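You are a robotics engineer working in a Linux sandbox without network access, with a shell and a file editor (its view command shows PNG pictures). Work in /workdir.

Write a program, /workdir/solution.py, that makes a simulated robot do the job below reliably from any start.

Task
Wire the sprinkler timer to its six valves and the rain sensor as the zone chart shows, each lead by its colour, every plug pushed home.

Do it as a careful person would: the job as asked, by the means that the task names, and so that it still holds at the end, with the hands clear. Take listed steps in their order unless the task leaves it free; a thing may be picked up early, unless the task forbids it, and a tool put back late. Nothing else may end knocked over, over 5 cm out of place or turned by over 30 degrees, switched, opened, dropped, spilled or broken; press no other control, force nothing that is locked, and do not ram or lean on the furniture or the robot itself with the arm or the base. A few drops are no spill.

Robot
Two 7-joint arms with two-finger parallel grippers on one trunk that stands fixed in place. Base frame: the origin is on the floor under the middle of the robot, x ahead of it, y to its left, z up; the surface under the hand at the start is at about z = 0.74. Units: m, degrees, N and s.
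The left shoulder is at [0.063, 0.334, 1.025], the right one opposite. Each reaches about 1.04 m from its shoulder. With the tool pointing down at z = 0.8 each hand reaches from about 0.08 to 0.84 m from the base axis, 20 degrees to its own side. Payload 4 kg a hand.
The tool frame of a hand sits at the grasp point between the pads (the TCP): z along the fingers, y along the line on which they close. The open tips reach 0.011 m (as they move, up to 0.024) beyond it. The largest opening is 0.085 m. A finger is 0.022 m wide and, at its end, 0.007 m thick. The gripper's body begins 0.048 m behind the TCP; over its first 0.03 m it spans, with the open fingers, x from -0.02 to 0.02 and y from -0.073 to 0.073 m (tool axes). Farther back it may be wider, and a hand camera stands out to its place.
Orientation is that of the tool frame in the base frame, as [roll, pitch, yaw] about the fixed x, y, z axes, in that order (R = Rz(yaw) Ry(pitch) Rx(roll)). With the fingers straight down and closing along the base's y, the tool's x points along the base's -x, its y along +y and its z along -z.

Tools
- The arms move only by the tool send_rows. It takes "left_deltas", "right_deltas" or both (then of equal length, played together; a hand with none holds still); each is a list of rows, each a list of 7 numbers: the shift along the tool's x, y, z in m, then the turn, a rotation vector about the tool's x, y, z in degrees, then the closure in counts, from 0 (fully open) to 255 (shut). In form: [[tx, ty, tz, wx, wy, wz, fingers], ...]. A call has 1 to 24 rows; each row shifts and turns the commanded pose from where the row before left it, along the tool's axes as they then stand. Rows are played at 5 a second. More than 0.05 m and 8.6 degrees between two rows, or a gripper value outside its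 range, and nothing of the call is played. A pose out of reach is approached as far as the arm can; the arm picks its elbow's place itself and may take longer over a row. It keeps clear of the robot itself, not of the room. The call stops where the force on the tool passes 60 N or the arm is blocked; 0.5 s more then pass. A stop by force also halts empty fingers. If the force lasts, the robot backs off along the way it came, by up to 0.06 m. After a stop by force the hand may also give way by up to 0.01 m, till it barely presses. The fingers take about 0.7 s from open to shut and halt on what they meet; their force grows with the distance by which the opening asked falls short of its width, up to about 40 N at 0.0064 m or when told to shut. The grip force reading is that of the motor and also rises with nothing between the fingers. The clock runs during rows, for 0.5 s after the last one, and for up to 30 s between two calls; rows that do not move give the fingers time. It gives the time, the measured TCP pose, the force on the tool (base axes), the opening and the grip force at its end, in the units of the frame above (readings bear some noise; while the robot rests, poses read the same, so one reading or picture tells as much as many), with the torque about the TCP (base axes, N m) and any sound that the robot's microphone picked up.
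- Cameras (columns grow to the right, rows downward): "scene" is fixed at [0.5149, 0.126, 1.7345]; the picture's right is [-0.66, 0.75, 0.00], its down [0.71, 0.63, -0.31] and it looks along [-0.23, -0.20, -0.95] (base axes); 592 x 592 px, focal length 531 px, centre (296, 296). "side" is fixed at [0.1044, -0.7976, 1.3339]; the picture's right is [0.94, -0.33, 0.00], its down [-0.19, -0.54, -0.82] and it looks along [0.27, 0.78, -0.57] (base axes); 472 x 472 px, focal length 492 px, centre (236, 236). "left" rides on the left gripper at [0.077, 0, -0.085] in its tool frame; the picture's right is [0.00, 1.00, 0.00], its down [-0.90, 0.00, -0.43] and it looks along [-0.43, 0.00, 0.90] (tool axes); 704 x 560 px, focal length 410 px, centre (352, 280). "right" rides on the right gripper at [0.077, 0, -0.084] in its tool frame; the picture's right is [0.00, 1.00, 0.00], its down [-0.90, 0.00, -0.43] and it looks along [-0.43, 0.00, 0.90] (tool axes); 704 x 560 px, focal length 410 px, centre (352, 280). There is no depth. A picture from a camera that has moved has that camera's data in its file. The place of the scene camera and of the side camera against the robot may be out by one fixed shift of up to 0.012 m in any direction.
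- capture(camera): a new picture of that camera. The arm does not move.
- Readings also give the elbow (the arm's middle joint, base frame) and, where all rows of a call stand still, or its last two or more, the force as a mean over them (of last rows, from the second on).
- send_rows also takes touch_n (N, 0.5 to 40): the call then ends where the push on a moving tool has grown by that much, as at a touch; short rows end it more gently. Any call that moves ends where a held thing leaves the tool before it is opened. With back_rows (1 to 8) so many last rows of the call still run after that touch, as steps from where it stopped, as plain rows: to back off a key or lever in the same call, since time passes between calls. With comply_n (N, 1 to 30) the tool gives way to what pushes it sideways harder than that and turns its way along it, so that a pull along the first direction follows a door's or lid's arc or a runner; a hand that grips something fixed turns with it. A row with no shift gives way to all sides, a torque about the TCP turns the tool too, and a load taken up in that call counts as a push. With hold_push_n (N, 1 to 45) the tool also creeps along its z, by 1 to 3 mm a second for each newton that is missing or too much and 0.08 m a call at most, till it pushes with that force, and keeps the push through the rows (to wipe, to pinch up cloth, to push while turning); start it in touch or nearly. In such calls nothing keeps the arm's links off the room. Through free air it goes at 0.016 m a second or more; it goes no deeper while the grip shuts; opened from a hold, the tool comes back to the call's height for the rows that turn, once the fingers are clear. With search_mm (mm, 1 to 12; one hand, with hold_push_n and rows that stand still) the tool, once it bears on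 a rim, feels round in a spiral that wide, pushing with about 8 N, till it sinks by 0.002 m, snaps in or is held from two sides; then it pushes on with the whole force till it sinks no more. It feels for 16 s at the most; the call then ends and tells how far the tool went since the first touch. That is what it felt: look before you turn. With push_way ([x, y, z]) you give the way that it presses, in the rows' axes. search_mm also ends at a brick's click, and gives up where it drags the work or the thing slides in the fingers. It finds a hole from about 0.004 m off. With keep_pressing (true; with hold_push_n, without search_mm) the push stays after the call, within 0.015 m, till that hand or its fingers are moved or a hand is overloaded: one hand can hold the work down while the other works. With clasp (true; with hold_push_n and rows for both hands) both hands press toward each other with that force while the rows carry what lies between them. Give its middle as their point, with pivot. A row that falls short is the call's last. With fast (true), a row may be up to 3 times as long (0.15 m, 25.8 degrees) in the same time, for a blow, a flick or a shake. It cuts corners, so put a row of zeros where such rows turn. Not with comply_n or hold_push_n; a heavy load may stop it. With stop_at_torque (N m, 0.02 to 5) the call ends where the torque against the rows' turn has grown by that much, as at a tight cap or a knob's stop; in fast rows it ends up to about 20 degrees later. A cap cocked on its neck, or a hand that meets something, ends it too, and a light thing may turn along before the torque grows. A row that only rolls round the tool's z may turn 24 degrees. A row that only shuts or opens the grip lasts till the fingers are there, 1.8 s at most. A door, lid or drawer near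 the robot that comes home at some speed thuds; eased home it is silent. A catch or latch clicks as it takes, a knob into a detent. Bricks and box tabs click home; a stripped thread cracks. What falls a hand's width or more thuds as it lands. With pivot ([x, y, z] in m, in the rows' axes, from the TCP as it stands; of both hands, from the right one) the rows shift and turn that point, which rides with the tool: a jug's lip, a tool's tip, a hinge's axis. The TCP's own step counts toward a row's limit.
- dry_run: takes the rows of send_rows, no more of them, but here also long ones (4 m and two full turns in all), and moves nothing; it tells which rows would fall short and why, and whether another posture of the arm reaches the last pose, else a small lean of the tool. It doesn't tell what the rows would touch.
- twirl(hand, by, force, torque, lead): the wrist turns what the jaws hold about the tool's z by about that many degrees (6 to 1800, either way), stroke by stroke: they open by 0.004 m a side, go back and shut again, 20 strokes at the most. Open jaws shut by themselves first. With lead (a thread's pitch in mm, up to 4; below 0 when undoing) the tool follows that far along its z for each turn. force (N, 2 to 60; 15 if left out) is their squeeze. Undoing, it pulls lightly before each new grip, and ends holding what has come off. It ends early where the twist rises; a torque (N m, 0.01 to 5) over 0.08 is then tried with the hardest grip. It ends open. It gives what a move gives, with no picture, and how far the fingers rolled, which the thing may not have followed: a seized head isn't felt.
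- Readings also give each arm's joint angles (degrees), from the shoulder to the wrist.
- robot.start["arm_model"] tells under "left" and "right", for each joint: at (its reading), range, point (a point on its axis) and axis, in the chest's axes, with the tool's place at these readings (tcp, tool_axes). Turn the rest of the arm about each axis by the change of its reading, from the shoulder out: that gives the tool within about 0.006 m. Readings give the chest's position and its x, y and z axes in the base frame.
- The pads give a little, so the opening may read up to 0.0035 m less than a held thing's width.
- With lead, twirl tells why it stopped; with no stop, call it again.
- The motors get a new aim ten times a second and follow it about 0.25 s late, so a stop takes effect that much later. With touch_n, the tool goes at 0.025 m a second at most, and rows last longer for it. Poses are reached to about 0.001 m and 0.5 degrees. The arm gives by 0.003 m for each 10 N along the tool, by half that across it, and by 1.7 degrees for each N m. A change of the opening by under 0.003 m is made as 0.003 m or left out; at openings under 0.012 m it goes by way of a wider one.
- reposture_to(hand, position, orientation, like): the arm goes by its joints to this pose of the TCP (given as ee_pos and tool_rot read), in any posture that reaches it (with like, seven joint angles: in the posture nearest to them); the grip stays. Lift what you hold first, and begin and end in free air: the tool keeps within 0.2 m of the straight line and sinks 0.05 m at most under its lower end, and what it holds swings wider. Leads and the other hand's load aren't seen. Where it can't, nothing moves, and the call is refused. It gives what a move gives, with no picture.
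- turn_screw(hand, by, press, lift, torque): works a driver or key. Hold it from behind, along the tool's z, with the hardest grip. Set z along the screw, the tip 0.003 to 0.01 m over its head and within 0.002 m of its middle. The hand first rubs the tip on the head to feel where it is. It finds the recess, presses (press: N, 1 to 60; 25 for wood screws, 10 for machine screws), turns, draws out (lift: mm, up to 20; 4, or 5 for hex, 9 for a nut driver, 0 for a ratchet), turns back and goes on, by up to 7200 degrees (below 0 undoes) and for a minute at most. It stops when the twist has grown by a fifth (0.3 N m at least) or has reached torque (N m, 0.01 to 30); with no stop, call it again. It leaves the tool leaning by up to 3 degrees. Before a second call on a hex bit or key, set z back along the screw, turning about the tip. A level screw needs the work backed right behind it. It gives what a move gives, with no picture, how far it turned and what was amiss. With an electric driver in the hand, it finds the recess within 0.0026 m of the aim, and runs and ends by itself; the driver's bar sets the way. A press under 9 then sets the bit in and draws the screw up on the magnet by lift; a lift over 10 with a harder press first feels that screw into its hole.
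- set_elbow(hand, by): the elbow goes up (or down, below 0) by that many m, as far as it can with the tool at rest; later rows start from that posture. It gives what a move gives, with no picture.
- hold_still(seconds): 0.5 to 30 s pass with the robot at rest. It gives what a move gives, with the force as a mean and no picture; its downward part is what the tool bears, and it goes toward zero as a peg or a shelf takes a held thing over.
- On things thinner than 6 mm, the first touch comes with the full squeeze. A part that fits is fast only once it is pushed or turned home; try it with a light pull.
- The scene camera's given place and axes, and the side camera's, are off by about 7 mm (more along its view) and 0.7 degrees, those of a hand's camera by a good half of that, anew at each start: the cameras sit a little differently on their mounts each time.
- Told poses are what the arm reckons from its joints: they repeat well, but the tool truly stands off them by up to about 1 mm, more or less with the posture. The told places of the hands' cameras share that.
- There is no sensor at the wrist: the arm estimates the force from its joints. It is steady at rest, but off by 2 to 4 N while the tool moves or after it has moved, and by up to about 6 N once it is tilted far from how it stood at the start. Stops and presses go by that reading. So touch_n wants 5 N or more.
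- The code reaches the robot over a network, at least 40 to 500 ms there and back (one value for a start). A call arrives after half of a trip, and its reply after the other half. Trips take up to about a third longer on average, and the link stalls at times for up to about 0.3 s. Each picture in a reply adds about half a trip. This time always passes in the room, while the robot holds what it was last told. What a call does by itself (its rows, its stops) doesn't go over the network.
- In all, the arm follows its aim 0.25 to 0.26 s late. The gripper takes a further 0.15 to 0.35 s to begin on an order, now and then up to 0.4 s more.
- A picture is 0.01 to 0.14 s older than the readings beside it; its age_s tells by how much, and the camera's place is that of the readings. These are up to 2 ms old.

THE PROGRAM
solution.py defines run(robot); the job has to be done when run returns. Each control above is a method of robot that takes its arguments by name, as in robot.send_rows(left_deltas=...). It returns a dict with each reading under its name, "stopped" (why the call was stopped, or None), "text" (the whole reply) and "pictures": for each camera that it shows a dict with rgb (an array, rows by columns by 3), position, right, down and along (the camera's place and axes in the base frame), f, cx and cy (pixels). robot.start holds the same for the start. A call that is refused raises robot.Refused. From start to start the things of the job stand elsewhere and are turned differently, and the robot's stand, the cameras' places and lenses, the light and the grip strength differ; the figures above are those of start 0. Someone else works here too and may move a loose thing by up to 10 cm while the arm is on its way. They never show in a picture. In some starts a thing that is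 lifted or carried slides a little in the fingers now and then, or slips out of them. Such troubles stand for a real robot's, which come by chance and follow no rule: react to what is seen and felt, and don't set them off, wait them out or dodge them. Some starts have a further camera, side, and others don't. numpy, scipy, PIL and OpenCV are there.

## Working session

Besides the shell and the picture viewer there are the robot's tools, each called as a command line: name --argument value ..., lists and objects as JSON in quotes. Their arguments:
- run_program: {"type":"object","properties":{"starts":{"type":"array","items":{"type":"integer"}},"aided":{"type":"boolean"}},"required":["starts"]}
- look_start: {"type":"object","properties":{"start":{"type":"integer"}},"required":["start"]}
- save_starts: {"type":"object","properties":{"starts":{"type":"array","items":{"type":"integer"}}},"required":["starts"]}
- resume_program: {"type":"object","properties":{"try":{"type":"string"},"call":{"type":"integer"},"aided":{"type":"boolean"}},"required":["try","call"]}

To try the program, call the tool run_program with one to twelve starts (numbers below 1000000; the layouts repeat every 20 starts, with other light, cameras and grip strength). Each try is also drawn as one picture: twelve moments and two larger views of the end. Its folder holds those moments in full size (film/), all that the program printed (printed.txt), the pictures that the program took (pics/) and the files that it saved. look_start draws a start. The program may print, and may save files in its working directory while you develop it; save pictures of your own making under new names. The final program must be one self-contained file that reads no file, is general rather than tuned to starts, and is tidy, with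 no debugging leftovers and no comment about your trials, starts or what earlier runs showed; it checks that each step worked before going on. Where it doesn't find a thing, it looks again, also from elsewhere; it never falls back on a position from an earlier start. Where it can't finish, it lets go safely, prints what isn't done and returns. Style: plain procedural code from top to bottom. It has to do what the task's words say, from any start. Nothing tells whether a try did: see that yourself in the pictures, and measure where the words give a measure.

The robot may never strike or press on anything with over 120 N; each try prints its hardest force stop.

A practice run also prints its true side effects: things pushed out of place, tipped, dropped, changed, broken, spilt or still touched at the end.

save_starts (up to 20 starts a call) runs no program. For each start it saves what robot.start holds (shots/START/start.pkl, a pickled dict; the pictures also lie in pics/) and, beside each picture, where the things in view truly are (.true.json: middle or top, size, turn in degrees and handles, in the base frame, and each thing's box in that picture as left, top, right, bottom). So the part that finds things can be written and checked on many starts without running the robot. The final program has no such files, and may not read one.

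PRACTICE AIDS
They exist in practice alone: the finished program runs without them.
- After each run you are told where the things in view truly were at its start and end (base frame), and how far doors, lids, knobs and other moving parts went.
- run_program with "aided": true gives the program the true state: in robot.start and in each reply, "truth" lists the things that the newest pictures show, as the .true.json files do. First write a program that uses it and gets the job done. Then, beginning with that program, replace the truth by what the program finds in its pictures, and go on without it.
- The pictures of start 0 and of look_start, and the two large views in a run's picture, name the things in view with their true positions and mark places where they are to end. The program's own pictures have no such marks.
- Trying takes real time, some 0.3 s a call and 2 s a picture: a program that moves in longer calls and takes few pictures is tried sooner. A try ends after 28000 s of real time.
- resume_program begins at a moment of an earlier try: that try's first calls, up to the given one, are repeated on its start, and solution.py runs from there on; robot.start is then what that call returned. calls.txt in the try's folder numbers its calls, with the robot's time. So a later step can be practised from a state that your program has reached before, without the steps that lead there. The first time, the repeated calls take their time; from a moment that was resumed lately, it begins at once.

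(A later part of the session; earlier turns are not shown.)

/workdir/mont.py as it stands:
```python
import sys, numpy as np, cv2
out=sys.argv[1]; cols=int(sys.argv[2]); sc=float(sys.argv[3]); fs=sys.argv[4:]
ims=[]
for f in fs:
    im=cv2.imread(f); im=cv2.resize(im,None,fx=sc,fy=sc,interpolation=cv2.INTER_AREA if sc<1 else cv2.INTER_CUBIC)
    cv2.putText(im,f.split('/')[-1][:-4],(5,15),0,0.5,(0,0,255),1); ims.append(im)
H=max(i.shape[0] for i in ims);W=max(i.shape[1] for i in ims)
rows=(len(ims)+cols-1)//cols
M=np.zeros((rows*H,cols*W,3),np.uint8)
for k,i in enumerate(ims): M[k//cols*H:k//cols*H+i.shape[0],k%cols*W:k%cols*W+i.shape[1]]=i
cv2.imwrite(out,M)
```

```bash
cd /workdir && sed -n '20,200p' runs/011_start0/printed.txt | cut -c1-200 | grep -v '^$'; ls runs/011_start0/pics | grep png | tr '\n' ' '
```

```text
True {'left': array([ 0.4186, -0.092 ,  0.7392,  0.3153]), 'right': array([ 0.4165, -0.0932,  0.7392,  0.3153])} {'left': array([-0.001 ,  0.0021, -0.0046,  0.006 , -0.0001,  0.0041]), 'right': array(
[1, 4, 0, 5, 2, 3, 6]
==== LEAD purple
  #27 74.1 send l [0.426, 0.075, 1.0846] [179, 0, 1] F [1.2, 41.0, 8.8] w 0.0821 q [26, 18, -12, 78, 3, 83, -39] 
   REFUSED reposture_to it found no way there; nothing moved {'hand': 'right', 'position': array([ 0.42, -0.29,  1.  ]), 'like': array([  5.71,   9.89,   0.  , 104.52,   0.01,  65.61,  84.28]), 'orien
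   REFUSED reposture_to it found no way there; nothing moved {'hand': 'right', 'position': array([ 0.42, -0.29,  1.  ]), 'like': array([-15.18,  11.49, -25.  , 103.84,   5.31,  65.82,  78.44]), 'orien
   REFUSED reposture_to it found no way there; nothing moved {'hand': 'right', 'position': array([ 0.42, -0.29,  1.  ]), 'like': array([ 26.86,   9.99,  25.  , 105.19,  -4.61,  65.81,  89.7 ]), 'orien
   REFUSED reposture_to it found no way there; nothing moved {'hand': 'right', 'position': array([ 0.42, -0.29,  1.  ]), 'like': array([-34.18,  15.76, -50.  , 103.3 ,  13.07,  66.98,  70.08]), 'orien
   REFUSED reposture_to it found no way there; nothing moved {'hand': 'right', 'position': array([ 0.42, -0.29,  1.  ]), 'like': array([ 46.89,  12.21,  50.  , 105.76, -10.16,  66.66,  96.53]), 'orien
  #28 77.6 send r [0.4233, -0.0548, 0.9896] [-180, -5, 88] F [-1.4, -37.2, -8.8] w 0.0265 q [32, 21, -2, 92, -4, 64, 55] 
  #29 capture right
        T []
PLUGS [(np.float64(0.8130296519623187), array([ 0.4775, -0.3352,  0.7547]), array([-0.0523,  0.9986,  0.    ]))]
MEET 0.0 (np.float64(0.315974609088792), 50, array([ 0.5033, -0.3858,  0.91  ]))
   REFUSED reposture_to it found no way there; nothing moved {'hand': 'left', 'position': array([ 0.49, -0.15,  1.02]), 'like': array([ 46.74,  22.64,   0.  , 109.96,  19.52,  -8.  , -17.48]), 'orient
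   REFUSED reposture_to it found no way there; nothing moved {'hand': 'left', 'position': array([ 0.49, -0.15,  1.02]), 'like': array([ 28.4 ,  25.04, -25.  , 109.28, -42.6 , -10.43,  49.87]), 'orient
   REFUSED reposture_to it found no way there; nothing moved {'hand': 'left', 'position': array([ 0.49, -0.15,  1.02]), 'like': array([ 65.4 ,  23.53,  25.  , 110.72,  55.73, -14.44, -58.52]), 'orient
   REFUSED reposture_to it found no way there; nothing moved {'hand': 'left', 'position': array([ 0.49, -0.15,  1.02]), 'like': array([  12.12,   31.86,  -50.  ,  108.76,  116.39,   21.53, -101.89]), 
   REFUSED reposture_to it found no way there; nothing moved {'hand': 'left', 'position': array([ 0.49, -0.15,  1.02]), 'like': array([  82.38,   28.45,   50.  ,  111.3 , -112.51,   25.22,  103.97]), 
  #30 83.1 send r [0.4806, -0.3095, 0.8915] [-180, 5, 95] F [0.8, -1.0, 1.4] w 0.0265 q [9, 26, 4, 104, 4, 50, 87] 
  #31 capture right
        T []
NEAR 0.9113778249263872 [ 0.4765 -0.3272  0.7547] [-0.0523  0.9986  0.    ] [-1.  8.  0.]
  #32 85.4 send r [0.4757, -0.3134, 0.7904] [-180, 0, 93] F [0.5, -1.2, 0.6] w 0.0265 q [3, 36, 0, 112, 0, 33, 91] 
  #33 87.7 send r [0.4761, -0.313, 0.7727] [180, 0, 93] F [-1.4, -1.0, 4.5] w 0.0265 q [2, 38, 0, 112, 0, 29, 91] 
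TOUCH [ 0.2865  0.1885 -0.5325] [0.    0.005 1.   ]
  #34 88.7 send r [0.476, -0.313, 0.7727] [180, 0, 93] F [-1.1, -1.1, 2.8] w 0.0265 q [2, 38, 0, 112, 0, 29, 91] 
  #35 90.2 send r [0.475, -0.3132, 0.7731] [180, 0, 93] F [-2.7, -1.6, 3.4] w 0.0129 q [2, 38, 0, 112, 0, 30, 91] 
  #36 92.2 send r [0.4767, -0.3434, 0.903] [180, 0, 93] F [0.3, -0.3, 1.3] w 0.0129 q [-2, 24, 0, 105, 0, 51, 95] 
  #37 capture right
        T []
  #38 98.3 send r [0.4926, -0.3939, 0.9008] [-96, 11, -27] F [-0.3, -0.8, -0.8] w 0.0131 q [-47, 60, 3, 104, -68, 93, 65] 
  #39 101.1 send r [0.497, -0.4067, 0.9013] [-90, 35, -50] F [-0.1, -1.5, -0.5] w 0.0131 q [-53, 63, 2, 123, -86, 91, 62] 
  #40 104.8 send l [0.4647, -0.3399, 0.9501] [-179, -55, -51] F [-0.9, -0.2, -1.0] w 0.0453 q [78, 46, 26, 86, 48, -4, -67] 
  #41 capture left
        T []
  #42 107.2 send l [0.4929, -0.3707, 0.9228] [180, -55, -50] F [-0.6, 0.1, -0.5] w 0.0453 q [72, 51, 20, 78, 48, -2, -67] 
  #43 109.5 send l [0.4924, -0.3708, 0.9228] [180, -55, -50] F [0.4, 0.0, -0.7] w 0.0131 q [72, 51, 20, 78, 48, -2, -67] 
   forceA [-0.1, -1.6, -0.4]
  #44 110.9 send r [0.4969, -0.4068, 0.9013] [-90, 35, -50] F [0.6, -1.2, -0.2] w 0.0269 q [-53, 63, 2, 123, -86, 91, 62] 
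  #45 113.0 send r [0.4044, -0.4834, 0.9017] [-90, 35, -50] F [0.4, -1.2, 0.4] w 0.0269 q [-66, 63, 10, 119, -69, 98, 59] 
  #46 capture left
        T []
  #47 119.2 send l [0.4921, -0.3716, 1.2022] [180, -55, -50] F [-1.6, 1.1, -2.6] w 0.0131 q [52, 40, -25, 46, 39, 45, -29] 
  #47 119.2 send r [0.372, -0.444, 0.9501] [-117, 90, -77] F [0.2, -0.2, -0.4] w 0.0851 q [-64, 56, 17, 130, -65, 101, 11] 
  #48 capture right
        T []
  #49 capture right
        T []
  #50 capture right
        T []
GUESS [ 0.4775 -0.3552  0.895 ]
  #51 122.7 send r [0.4166, -0.4049, 0.8816] [9, 90, 49] F [-1.0, -0.2, 1.5] w 0.0851 q [-58, 69, 11, 129, -76, 96, 19] 
  #52 capture right
        T []
DANGLE 0.9364257747185005 [ 0.4735 -0.3312  0.901 ] [ 0. -0. -1.] (np.float64(-0.02095621707360165), np.float64(0.012362724860001043), np.float64(0.006000000000000005))
  #53 125.4 send r [0.4658, -0.3378, 0.887] [30, 90, 70] F [-0.7, -1.0, -0.7] w 0.0851 q [-48, 69, 3, 135, -89, 93, 24] 
  #54 127.5 send r [0.4656, -0.3378, 0.8869] [-162, 90, -122] F [-0.7, -1.0, -0.7] w 0.0129 q [-48, 69, 3, 135, -89, 93, 24] 
  #55 capture right
        T []
  #56 130.3 send r [0.4205, -0.3768, 1.0077] [44, 90, 84] F [1.0, 0.5, 0.3] w 0.0129 q [-56, 45, 10, 139, -76, 96, 6] 
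  #57 134.3 send l [0.4723, -0.0915, 1.0524] [-180, 0, 0] F [0.8, 1.4, -0.1] w 0.0131 q [37, 43, -23, 45, 15, 95, -53] 
  #57 134.3 send r [0.4023, -0.2494, 1.036] [158, 90, -112] F [-1.4, -0.9, 0.3] w 0.0129 q [-34, 44, -1, 114, -58, 102, -19] 
  #58 136.5 send l [0.4728, -0.0911, 0.9316] [-180, 0, 0] F [0.6, 1.1, 0.8] w 0.0131 q [35, 46, -23, 63, 17, 75, -56] 
  #58 136.5 send r [0.4019, -0.2507, 0.9857] [-83, 90, 7] F [-2.3, -1.5, 1.6] w 0.0129 q [-34, 51, -1, 113, -57, 98, -13] 
  #59 capture left
        T []
  #60 138.9 send l [0.4721, -0.0922, 0.854] [-180, 0, 0] F [0.6, 0.9, -1.3] w 0.0131 q [35, 50, -22, 69, 18, 64, -58] 
  #61 140.4 send l [0.4724, -0.0923, 0.8376] [-180, 0, 0] F [-0.1, 0.1, 0.1] w 0.0131 q [35, 51, -21, 70, 18, 62, -58] 
  #62 144.6 send l [0.4721, -0.0922, 0.8268] [-180, 0, 0] F [0.7, 2.3, 0.8] w 0.0129 q [36, 52, -20, 70, 18, 61, -58] ['the left tool went since the first touch: [0.0001, -0.0001, -0.0076]', 'heard: s
SEAT [-0.5001 -0.4917  3.1292] True
  #63 capture left
        T []
  #64 146.6 send l [0.4721, -0.0922, 0.8269] [-180, 0, 0] F [0.8, 2.1, 0.8] w 0.0269 q [36, 52, -20, 70, 18, 61, -58] 
  #65 148.1 send l [0.4733, -0.0925, 0.8571] [-180, 0, 0] F [0.5, 1.0, -2.2] w 0.0269 q [36, 50, -21, 68, 17, 65, -57] 
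  #66 150.3 send l [0.4724, -0.0927, 0.9777] [-180, 0, 0] F [0.7, 2.0, -2.0] w 0.0269 q [36, 44, -21, 57, 15, 82, -55] 
  #67 152.2 send l [0.3928, -0.0711, 1.0913] [180, 0, 0] F [1.5, 0.5, -3.4] w 0.0269 q [38, 31, -24, 58, 13, 92, -59] 
  #68 154.7 send r [0.3925, -0.1301, 0.9655] [-84, 90, 6] F [-0.2, -1.5, 2.6] w 0.0129 q [-23, 53, -7, 124, -70, 86, -4] 
  #69 156.3 send l [0.3928, -0.1203, 1.0528] [-180, 0, 0] F [1.1, 2.8, -0.1] w 0.0449 q [43, 38, -23, 54, 14, 90, -62] 
  #70 capture left
        T []
  #71 158.6 send l [0.3924, -0.1192, 1.0021] [-180, 0, 0] F [-0.4, 1.4, 0.1] w 0.0449 q [42, 38, -23, 63, 14, 82, -63] 
  #72 161.1 send l [0.3912, -0.1228, 1.0037] [180, 0, 0] F [1.7, -4.8, -1.0] w 0.0129 q [42, 38, -23, 62, 14, 82, -63] 
   forceA [-0.9, 4.5, 0.3]
  #73 163.3 send r [0.3912, -0.1253, 0.9664] [158, 89, -112] F [-0.3, -2.0, 0.5] w 0.0265 q [-23, 52, -7, 125, -71, 85, -5] 
  #74 165.4 send r [0.3915, -0.2505, 0.9646] [94, 90, -176] F [-0.7, -0.6, 1.5] w 0.0265 q [-35, 54, 0, 114, -56, 96, -10] 
  #75 capture left
        T []
  #76 167.7 send r [0.3911, -0.3507, 1.0449] [113, 90, -157] F [0.5, -1.6, 1.9] w 0.0265 q [-51, 47, -10, 102, -47, 107, -28] 
  #77 169.7 send l [0.3648, -0.1823, 0.9396] [-180, 0, 0] F [0.6, 2.3, -0.8] w 0.0131 q [50, 46, -21, 60, 15, 77, -69] 
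  #78 capture left
        T []
  #79 171.9 send l [0.3655, -0.1813, 0.8808] [-180, 0, 0] F [0.9, 1.2, 0.3] w 0.0131 q [50, 48, -20, 66, 16, 68, -70] 
  #80 173.2 send l [0.3649, -0.1825, 0.8684] [-180, 0, 0] F [0.0, 3.1, 4.5] w 0.0131 q [50, 49, -20, 67, 16, 67, -70] 
  #81 177.8 send l [0.3645, -0.1827, 0.8559] [-179, 0, 0] F [0.4, 2.0, 0.3] w 0.0129 q [51, 50, -19, 67, 16, 66, -70] ['the left tool went since the first touch: [-0.0004, -0.0003, -0.0121]', 'heard: 
SEAT [-0.597  -0.3987  4.2292] True
  #82 capture left
        T []
  #83 179.9 send l [0.365, -0.1839, 0.8564] [-179, 0, 0] F [1.2, 1.8, 0.3] w 0.0271 q [51, 50, -19, 66, 16, 66, -70] 
  #84 181.3 send l [0.3647, -0.1831, 0.8862] [-179, 0, 0] F [0.8, 0.7, -3.1] w 0.0271 q [51, 48, -19, 64, 16, 70, -70] 
  #85 183.3 send l [0.3646, -0.1828, 1.0063] [-179, 0, 0] F [0.3, 0.8, -1.9] w 0.0271 q [52, 44, -19, 50, 14, 88, -67] 
  #86 185.1 send l [0.3825, -0.092, 1.0496] [-179, 0, 0] F [0.7, 0.3, -0.9] w 0.0271 q [42, 33, -22, 62, 12, 87, -61] 
  #87 capture left
        T []
  #88 capture side
        T []
==== LEAD green
  #89 188.2 send l [0.4196, 0.057, 1.0801] [-179, 0, 0] F [-1.9, -0.9, -1.3] w 0.0271 q [24, 21, -20, 76, 8, 85, -44] 
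  #90 194.8 repo r [0.4166, -0.2933, 0.9995] [180, 0, 90] F [0.9, -1.2, 0.7] w 0.0265 q [2, 10, -4, 105, 1, 65, 83] 
  #91 195.9 send r [0.4166, -0.2933, 0.9994] [180, 0, 90] F [0.9, -1.2, 0.7] w 0.0265 q [2, 10, -4, 105, 1, 65, 83] 
  #92 capture right
        T [([0.412, -0.327, 0.755], 90), ([0.446, -0.325, 0.755], 90)]
PLUGS [(np.float64(0.9378796561349864), array([ 0.4105, -0.3282,  0.7547]), array([-0.0523,  0.9986,  0.    ])), (np.float64(0.9019461878460203), array([ 0.4445, -0.3272,  0.7547]), array([-0.1045,  0
MEET 0.0 (np.float64(0.2980046887531323), 50, array([ 0.4703, -0.3778,  0.91  ]))
  #93 202.3 repo l [0.4582, -0.1432, 1.0234] [180, -55, -50] F [-0.3, -0.4, -1.9] w 0.0271 q [50, 20, 1, 115, 5, -9, -5] 
  #94 204.2 send r [0.4092, -0.3144, 0.8632] [180, 0, 93] F [0.6, -0.3, 1.5] w 0.0265 q [2, 21, -1, 120, 1, 39, 90] 
  #95 capture right
        T [([0.412, -0.327, 0.755], 90), ([0.446, -0.325, 0.755], 90)]
NEAR 0.9337422253500072 [ 0.4105 -0.3292  0.7547] [-0.0523  0.9986  0.    ] [ 0. -1.  0.]
  #96 206.3 send r [0.41, -0.3143, 0.7925] [-180, 0, 93] F [1.1, 0.2, 1.6] w 0.0265 q [1, 31, -1, 124, 2, 26, 90] 
  #97 208.2 send r [0.4104, -0.3153, 0.7797] [-180, 0, 93] F [0.7, -1.2, 2.0] w 0.0265 q [1, 33, -1, 124, 2, 23, 89] ["stopped in row 5 (right hand): the force on the tool changed by as much as was as
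TOUCH [ 0.5865 -0.1115  6.4675] [ 0.    -0.003  1.   ]
  #98 209.2 send r [0.4104, -0.3153, 0.7815] [-180, 0, 93] F [0.2, -0.8, 1.3] w 0.0265 q [1, 33, -1, 124, 2, 24, 89] 
  #99 211.0 send r [0.4105, -0.3153, 0.7815] [-180, 0, 93] F [0.2, -0.7, 1.3] w 0.0131 q [1, 33, -1, 124, 2, 24, 89] 
  #100 213.1 send r [0.412, -0.3453, 0.9119] [-180, 0, 93] F [1.1, 0.0, 0.6] w 0.0131 q [-5, 16, -3, 115, 1, 49, 94] 
  #101 capture right
        T [([0.413, -0.357, 0.885], 90), ([0.456, -0.326, 0.757], 87)]
  #102 219.3 send r [0.4531, -0.3888, 0.9027] [-96, 10, -27] F [-1.1, -0.9, 1.6] w 0.0129 q [-49, 59, 5, 110, -65, 94, 71] 
  #103 222.2 send r [0.4626, -0.3988, 0.9019] [-90, 35, -50] F [-0.7, -0.3, 0.1] w 0.0129 q [-54, 64, 5, 128, -83, 93, 67] 
  #104 225.2 send l [0.4321, -0.3317, 0.9514] [180, -55, -50] F [-0.4, -0.5, -2.2] w 0.0453 q [79, 43, 22, 91, -14, -5, -5] 
  #105 capture left
        T [([0.476, -0.374, 0.908], 55), ([0.458, -0.317, 0.765], 47)]
  #106 227.7 send l [0.4584, -0.3636, 0.9234] [-180, -55, -50] F [-2.1, 0.7, -0.4] w 0.0453 q [77, 49, 22, 83, -15, -3, -6] 
  #107 229.5 send l [0.463, -0.3606, 0.9231] [-179, -55, -50] F [1.3, 1.7, -0.5] w 0.0131 q [77, 49, 22, 83, -15, -3, -6] 
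   forceA [-3.2, -3.4, -0.4]
  #108 232.0 send r [0.4604, -0.4013, 0.9014] [-90, 35, -50] F [-0.3, -0.3, -0.9] w 0.0269 q [-55, 64, 6, 128, -82, 93, 67] 
  #109 234.1 send r [0.3708, -0.4761, 0.9013] [-90, 35, -50] F [0.6, -1.6, -1.5] w 0.0269 q [-68, 64, 14, 122, -65, 99, 64] 
  #110 capture left
        T [([0.471, -0.379, 0.908], 55), ([0.457, -0.318, 0.764], 48)]
  #111 241.1 send l [0.4577, -0.3623, 1.2028] [-179, -55, -50] F [0.2, -2.3, -3.1] w 0.0129 q [79, 36, 30, 55, -11, 39, -7] 
  #111 241.1 send r [0.338, -0.4368, 0.9514] [-57, 90, -17] F [-0.3, -0.4, -0.6] w 0.0849 q [-68, 57, 19, 132, -59, 100, 14] 
  #112 capture right
        T [([0.47, -0.378, 1.187], 55), ([0.427, -0.333, 0.906], 2)]
  #113 capture right
        T [([0.47, -0.378, 1.187], 55), ([0.437, -0.322, 0.906], 4)]
  #114 capture right
        T [([0.47, -0.378, 1.188], 55), ([0.431, -0.333, 0.906], 3)]
GUESS [ 0.4445 -0.3472  0.895 ]
  #115 244.7 send r [0.3846, -0.3968, 0.8812] [-20, 90, 20] F [-0.3, -1.9, 0.1] w 0.0849 q [-62, 70, 12, 132, -71, 94, 24] 
  #116 capture right
        T [([0.47, -0.378, 1.188], 55), ([0.434, -0.329, 0.904], 3)]
DANGLE 0.9575225927562414 [ 0.4365 -0.3252  0.909 ] [ 0. -0. -1.] (np.float64(-0.021995278626109848), np.float64(0.008012971868152047), np.float64(0.014000000000000012))
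  #117 247.2 send r [0.428, -0.3318, 0.8954] [86, 90, 126] F [-0.7, -0.8, 0.1] w 0.0849 q [-53, 70, 5, 140, -84, 92, 30] 
  #118 249.0 send r [0.428, -0.3323, 0.895] [89, 90, 129] F [-0.5, -0.6, 0.0] w 0.0129 q [-53, 70, 5, 140, -84, 92, 30] 
  #119 capture right
        T [([0.47, -0.378, 1.187], 55), ([0.432, -0.329, 0.904], 2)]
  #120 251.7 send r [0.3821, -0.3706, 1.0146] [90, 90, 130] F [-0.1, 0.1, -1.1] w 0.0129 q [-61, 44, 12, 143, -68, 96, 9] 
  #121 256.8 send l [0.4746, 0.0155, 1.0501] [180, 0, 0] F [-0.4, -0.3, 0.3] w 0.0129 q [58, 32, 38, 68, -19, 86, -23] 
  #121 256.8 send r [0.4027, -0.1424, 1.036] [-97, 90, -7] F [-1.1, -1.8, 1.6] w 0.0129 q [-24, 42, -6, 123, -70, 92, -16] 
  #122 258.8 send l [0.4709, 0.0163, 0.9311] [180, 0, 0] F [0.1, 0.7, 1.1] w 0.0129 q [59, 37, 37, 83, -23, 68, -19] 
  #122 258.8 send r [0.4022, -0.1425, 0.9866] [-99, 90, -10] F [-1.5, -1.7, 1.5] w 0.0129 q [-24, 50, -5, 123, -70, 89, -9] 
  #123 capture left
        T [([0.47, 0.016, 0.906], 1), ([0.402, -0.137, 0.995], 1)]
  #124 261.1 send l [0.4716, 0.0153, 0.854] [180, 0, 0] F [-0.4, 1.3, 1.0] w 0.0129 q [57, 42, 33, 88, -26, 58, -17] 
  #125 262.6 send l [0.4719, 0.0164, 0.8378] [180, 0, 0] F [0.1, 0.4, 0.1] w 0.0129 q [56, 43, 32, 89, -27, 55, -16] 
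  #126 267.5 send l [0.4727, 0.016, 0.828] [180, 0, 0] F [-0.5, 0.6, 0.3] w 0.0129 q [56, 44, 31, 89, -27, 54, -16] ['the left tool went since the first touch: [-0.0001, -0.0002, -0.0073]', 'heard: sn
SEAT [ 0.6942 -0.2901  4.3292] True
  #127 capture left
        T [([0.471, 0.016, 0.802], 0), ([0.402, -0.137, 0.995], 1)]
  #128 269.4 send l [0.4727, 0.016, 0.828] [180, 0, 0] F [-0.5, 0.4, 0.2] w 0.0269 q [56, 44, 31, 89, -27, 54, -16] 
  #129 270.8 send l [0.4727, 0.0165, 0.8576] [180, 0, 0] F [0.6, 0.6, -2.4] w 0.0269 q [56, 42, 32, 88, -25, 58, -17] 
  #130 272.9 send l [0.4734, 0.0163, 0.978] [180, 0, 0] F [-0.9, 1.0, -2.3] w 0.0269 q [58, 34, 36, 77, -20, 75, -21] 
  #131 274.8 send l [0.3917, 0.036, 1.093] [180, 0, 0] F [0.2, 0.2, -1.3] w 0.0269 q [66, 20, 37, 77, -12, 87, -30] 
  #132 277.3 send r [0.3919, -0.0221, 0.9652] [-93, 90, -4] F [-1.1, -0.8, 2.0] w 0.0129 q [-10, 54, -13, 128, -88, 80, 1] 
  #133 278.8 send l [0.3918, -0.0122, 1.0522] [-180, 0, 0] F [0.6, 1.4, -0.3] w 0.0449 q [69, 25, 37, 77, -15, 83, -33] 
  #134 capture left
        T [([0.471, 0.016, 0.802], 0), ([0.392, -0.017, 0.974], 1)]
  #135 281.2 send l [0.3918, -0.0113, 1.0028] [-180, 0, 0] F [-0.1, 0.2, 0.8] w 0.0449 q [69, 27, 36, 84, -16, 74, -32] 
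  #136 283.0 send l [0.391, -0.0143, 1.0028] [180, 0, 0] F [1.3, -2.7, 0.8] w 0.0131 q [69, 27, 36, 84, -16, 74, -32] 
   forceA [-0.9, 4.7, 0.4]
  #137 285.5 send r [0.3902, -0.0187, 0.9656] [-176, 90, -86] F [0.3, -1.6, 1.4] w 0.0265 q [-10, 54, -13, 128, -88, 79, 1] 
000_left.png 000_right.png 000_scene.png 000_side.png 005_left.png 009_left.png 013_left.png 017_left.png 021_left.png 027_right.png 031_right.png 035_right.png 044_right.png 052_right.png 060_right.png 066_left.png 072_left.png 075_right.png 076_right.png 077_right.png 079_right.png 083_right.png 088_left.png 093_left.png 101_left.png 107_left.png 110_left.png 115_left.png 121_left.png 122_side.png 127_right.png 130_right.png 137_right.png 142_left.png 148_left.png 150_right.png 151_right.png 152_right.png 155_right.png 158_right.png 163_left.png 167_left.png 175_left.png 181_left.png 184_left.png 189_left.png 194_left.png 195_side.png 
```

View /workdir/runs/011_start0/film.png

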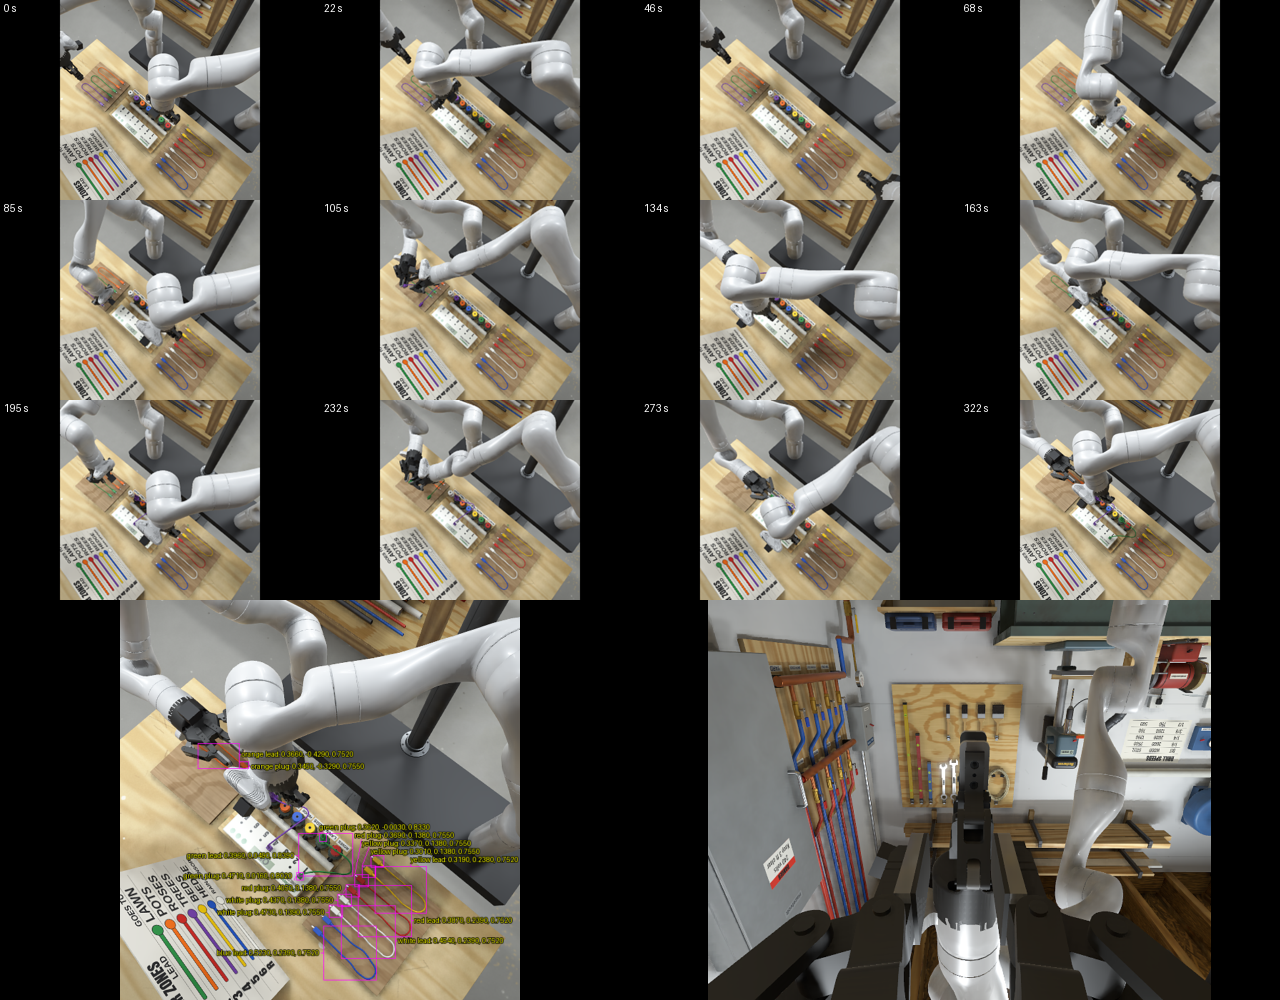

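```bash
cd /workdir && P=runs/011_start0/pics; python mont.py tmp/m.png 4 0.55 $P/137_right.png $P/142_left.png $P/148_left.png $P/150_right.png $P/155_right.png $P/158_right.png $P/163_left.png $P/167_left.png $P/175_left.png $P/181_left.png $P/184_left.png $P/189_left.png; python mont.py tmp/a.png 2 1.0 $P/194_left.png $P/195_side.png
```

```text
(no output)
```

View /workdir/tmp/m.png

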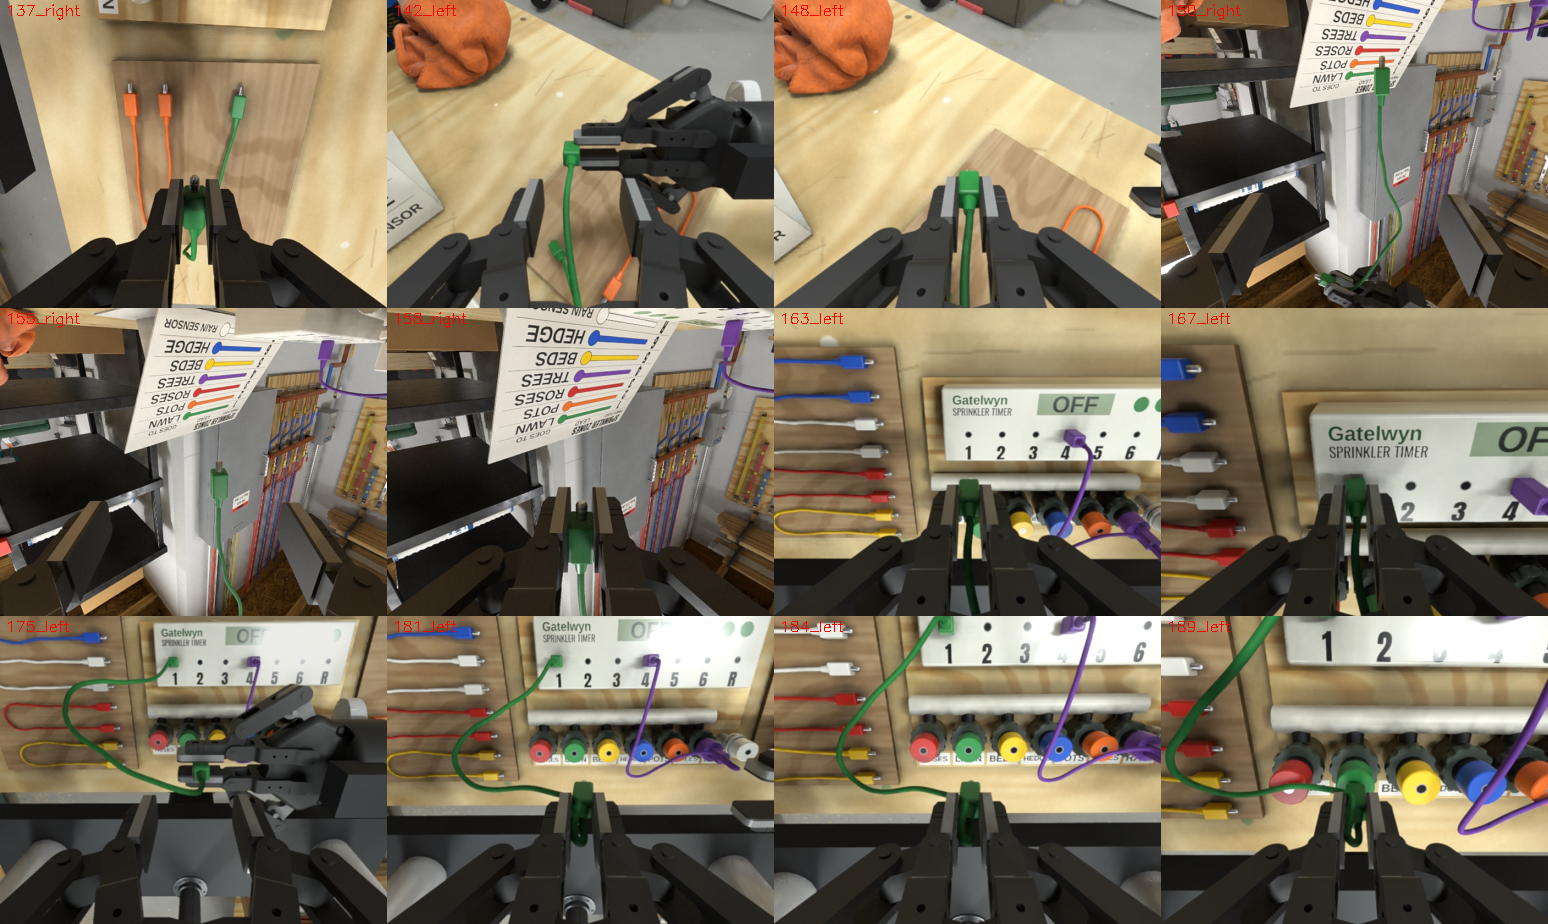

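View /workdir/tmp/a.png

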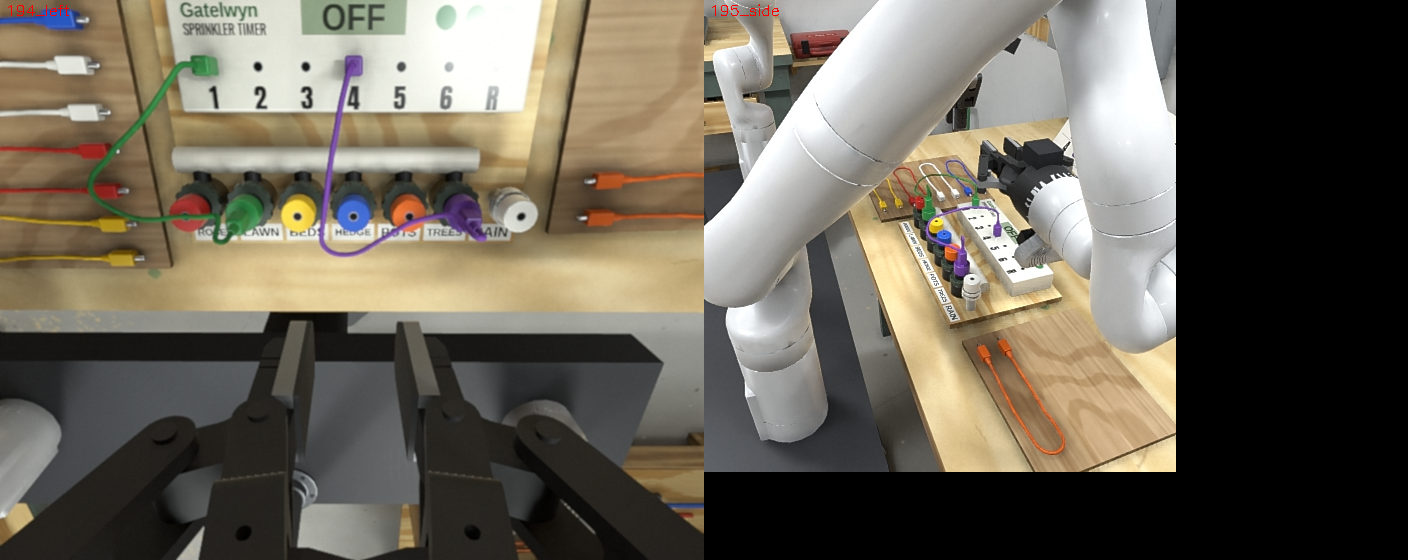

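```bash
cd /workdir && P=runs/011_start9/pics; ls $P | grep png | tail -9 | tr '\n' ' '; python mont.py tmp/m.png 4 0.55 $(ls $P/*.png | tail -8); P=runs/011_start16/pics;  python mont.py tmp/a.png 4 0.55 $(ls $P/*.png | tail -8); sed -n '22,60p' runs/011_start16/printed.txt | cut -c1-200 | grep -v REFUSED
```

```text
044_right.png 051_right.png 056_left.png 063_left.png 066_right.png 067_right.png 068_right.png 070_right.png 074_right.png ==== LEAD purple
  #27 69.1 send l [0.416, 0.2184, 1.0803] [178, 0, 0] F [-6.5, 4.0, -5.5] w 0.0846 q [8, 8, -9, 91, 0, 80, -17] 
  #28 73.1 repo r [0.4636, -0.1285, 1.0002] [180, 0, 90] F [-1.6, 0.1, 0.6] w 0.085 q [57, 25, 46, 89, -19, 73, 82] 
  #29 75.0 send r [0.4638, -0.1284, 1.0001] [180, 0, 90] F [-1.7, 0.1, 0.8] w 0.0265 q [57, 26, 46, 89, -18, 73, 82] 
  #30 capture right
        T []
PLUGS [(np.float64(0.9647181524618422), array([ 0.5035, -0.1566,  0.7552]), array([-0.1219,  0.9925,  0.    ])), (np.float64(0.9416034353915407), array([ 0.4675, -0.1616,  0.7552]), array([-0.1219,  0
MEET 0.0 (np.float64(0.3219852481092884), 40, array([ 0.4982, -0.2073,  0.91  ]))
  #31 81.3 repo l [0.4838, 0.0246, 1.0226] [-180, -55, -40] F [-0.7, -0.1, -1.1] w 0.085 q [31, 9, 0, 130, 26, -16, -20] 
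  #32 83.0 send r [0.5017, -0.1425, 0.8634] [-180, 0, 97] F [-2.1, -1.4, -0.7] w 0.0265 q [46, 38, 37, 96, -27, 56, 98] 
  #33 capture right
        T []
NEAR 0.9369527037073673 [ 0.5035 -0.1576  0.7552] [-0.1219  0.9925  0.    ] [ 0. -1.  0.]
  #34 84.6 send r [0.5013, -0.144, 0.7922] [180, 0, 97] F [-1.9, -1.9, 1.0] w 0.0265 q [44, 44, 34, 100, -33, 45, 103] 
  #35 86.8 send r [0.5022, -0.1442, 0.7725] [180, 0, 97] F [-4.0, -1.5, 0.7] w 0.0265 q [43, 46, 32, 100, -34, 44, 103] ["stopped in row 6 (right hand): the force on the tool changed by as much as was
TOUCH [ 0.3803 -0.4698 -1.2186] [0.005 0.    1.   ]
  #36 87.9 send r [0.5023, -0.1437, 0.7744] [-180, 0, 97] F [-2.9, -0.5, -0.5] w 0.0265 q [43, 46, 32, 100, -33, 44, 103] 
  #37 89.4 send r [0.5025, -0.1435, 0.7743] [-180, 0, 97] F [-2.9, -0.7, -0.3] w 0.0129 q [43, 46, 32, 100, -33, 44, 103] 
  #38 91.3 send r [0.5061, -0.1736, 0.9045] [-180, 0, 97] F [-1.1, -1.4, -1.2] w 0.0129 q [44, 34, 39, 94, -24, 61, 99] 
  #39 capture right
        T []
  #40 97.2 send r [0.4961, -0.2192, 0.9023] [-96, 15, -21] F [-2.6, -0.3, -0.7] w 0.0133 q [-16, 60, 17, 118, -85, 100, 73] 
  #41 99.7 send r [0.4942, -0.2283, 0.9013] [-90, 35, -40] F [-0.9, 0.8, 0.1] w 0.0133 q [-26, 66, 5, 135, -99, 98, 75] 
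  #42 101.8 send l [0.4524, -0.1693, 0.9518] [-180, -55, -40] F [-0.6, 0.3, -1.7] w 0.0452 q [75, 31, 22, 116, -22, -18, 3] 
  #43 capture left
        T []
  #44 103.9 send l [0.4849, -0.1964, 0.9225] [180, -55, -40] F [-1.0, 0.0, -1.5] w 0.0452 q [69, 38, 17, 110, -19, -20, 0] 
  #45 105.9 send l [0.485, -0.1956, 0.9222] [180, -55, -40] F [-0.2, 1.1, -2.0] w 0.0129 q [69, 38, 17, 110, -19, -20, 0] 
   forceA [-1.4, -0.2, 0.3]
  #46 107.2 send r [0.494, -0.2286, 0.9013] [-90, 35, -40] F [-0.5, 0.7, 0.5] w 0.0269 q [-26, 66, 5, 135, -99, 98, 75] 
  #47 109.2 send r [0.4171, -0.3201, 0.901] [-90, 35, -40] F [-1.9, 1.7, 0.7] w 0.0269 q [-45, 66, 13, 134, -76, 97, 77] 
  #48 capture left
        T []
  #49 115.0 send l [0.4844, -0.196, 1.2027] [180, -55, -40] F [-0.9, -0.8, -2.6] w 0.0129 q [94, 21, 54, 84, -16, 28, -1] 
  #49 115.0 send r [0.3791, -0.2878, 0.9516] [45, 90, 94] F [-2.4, -0.9, 0.7] w 0.085 q [-76, 64, -23, 145, -74, 62, 18] 
```

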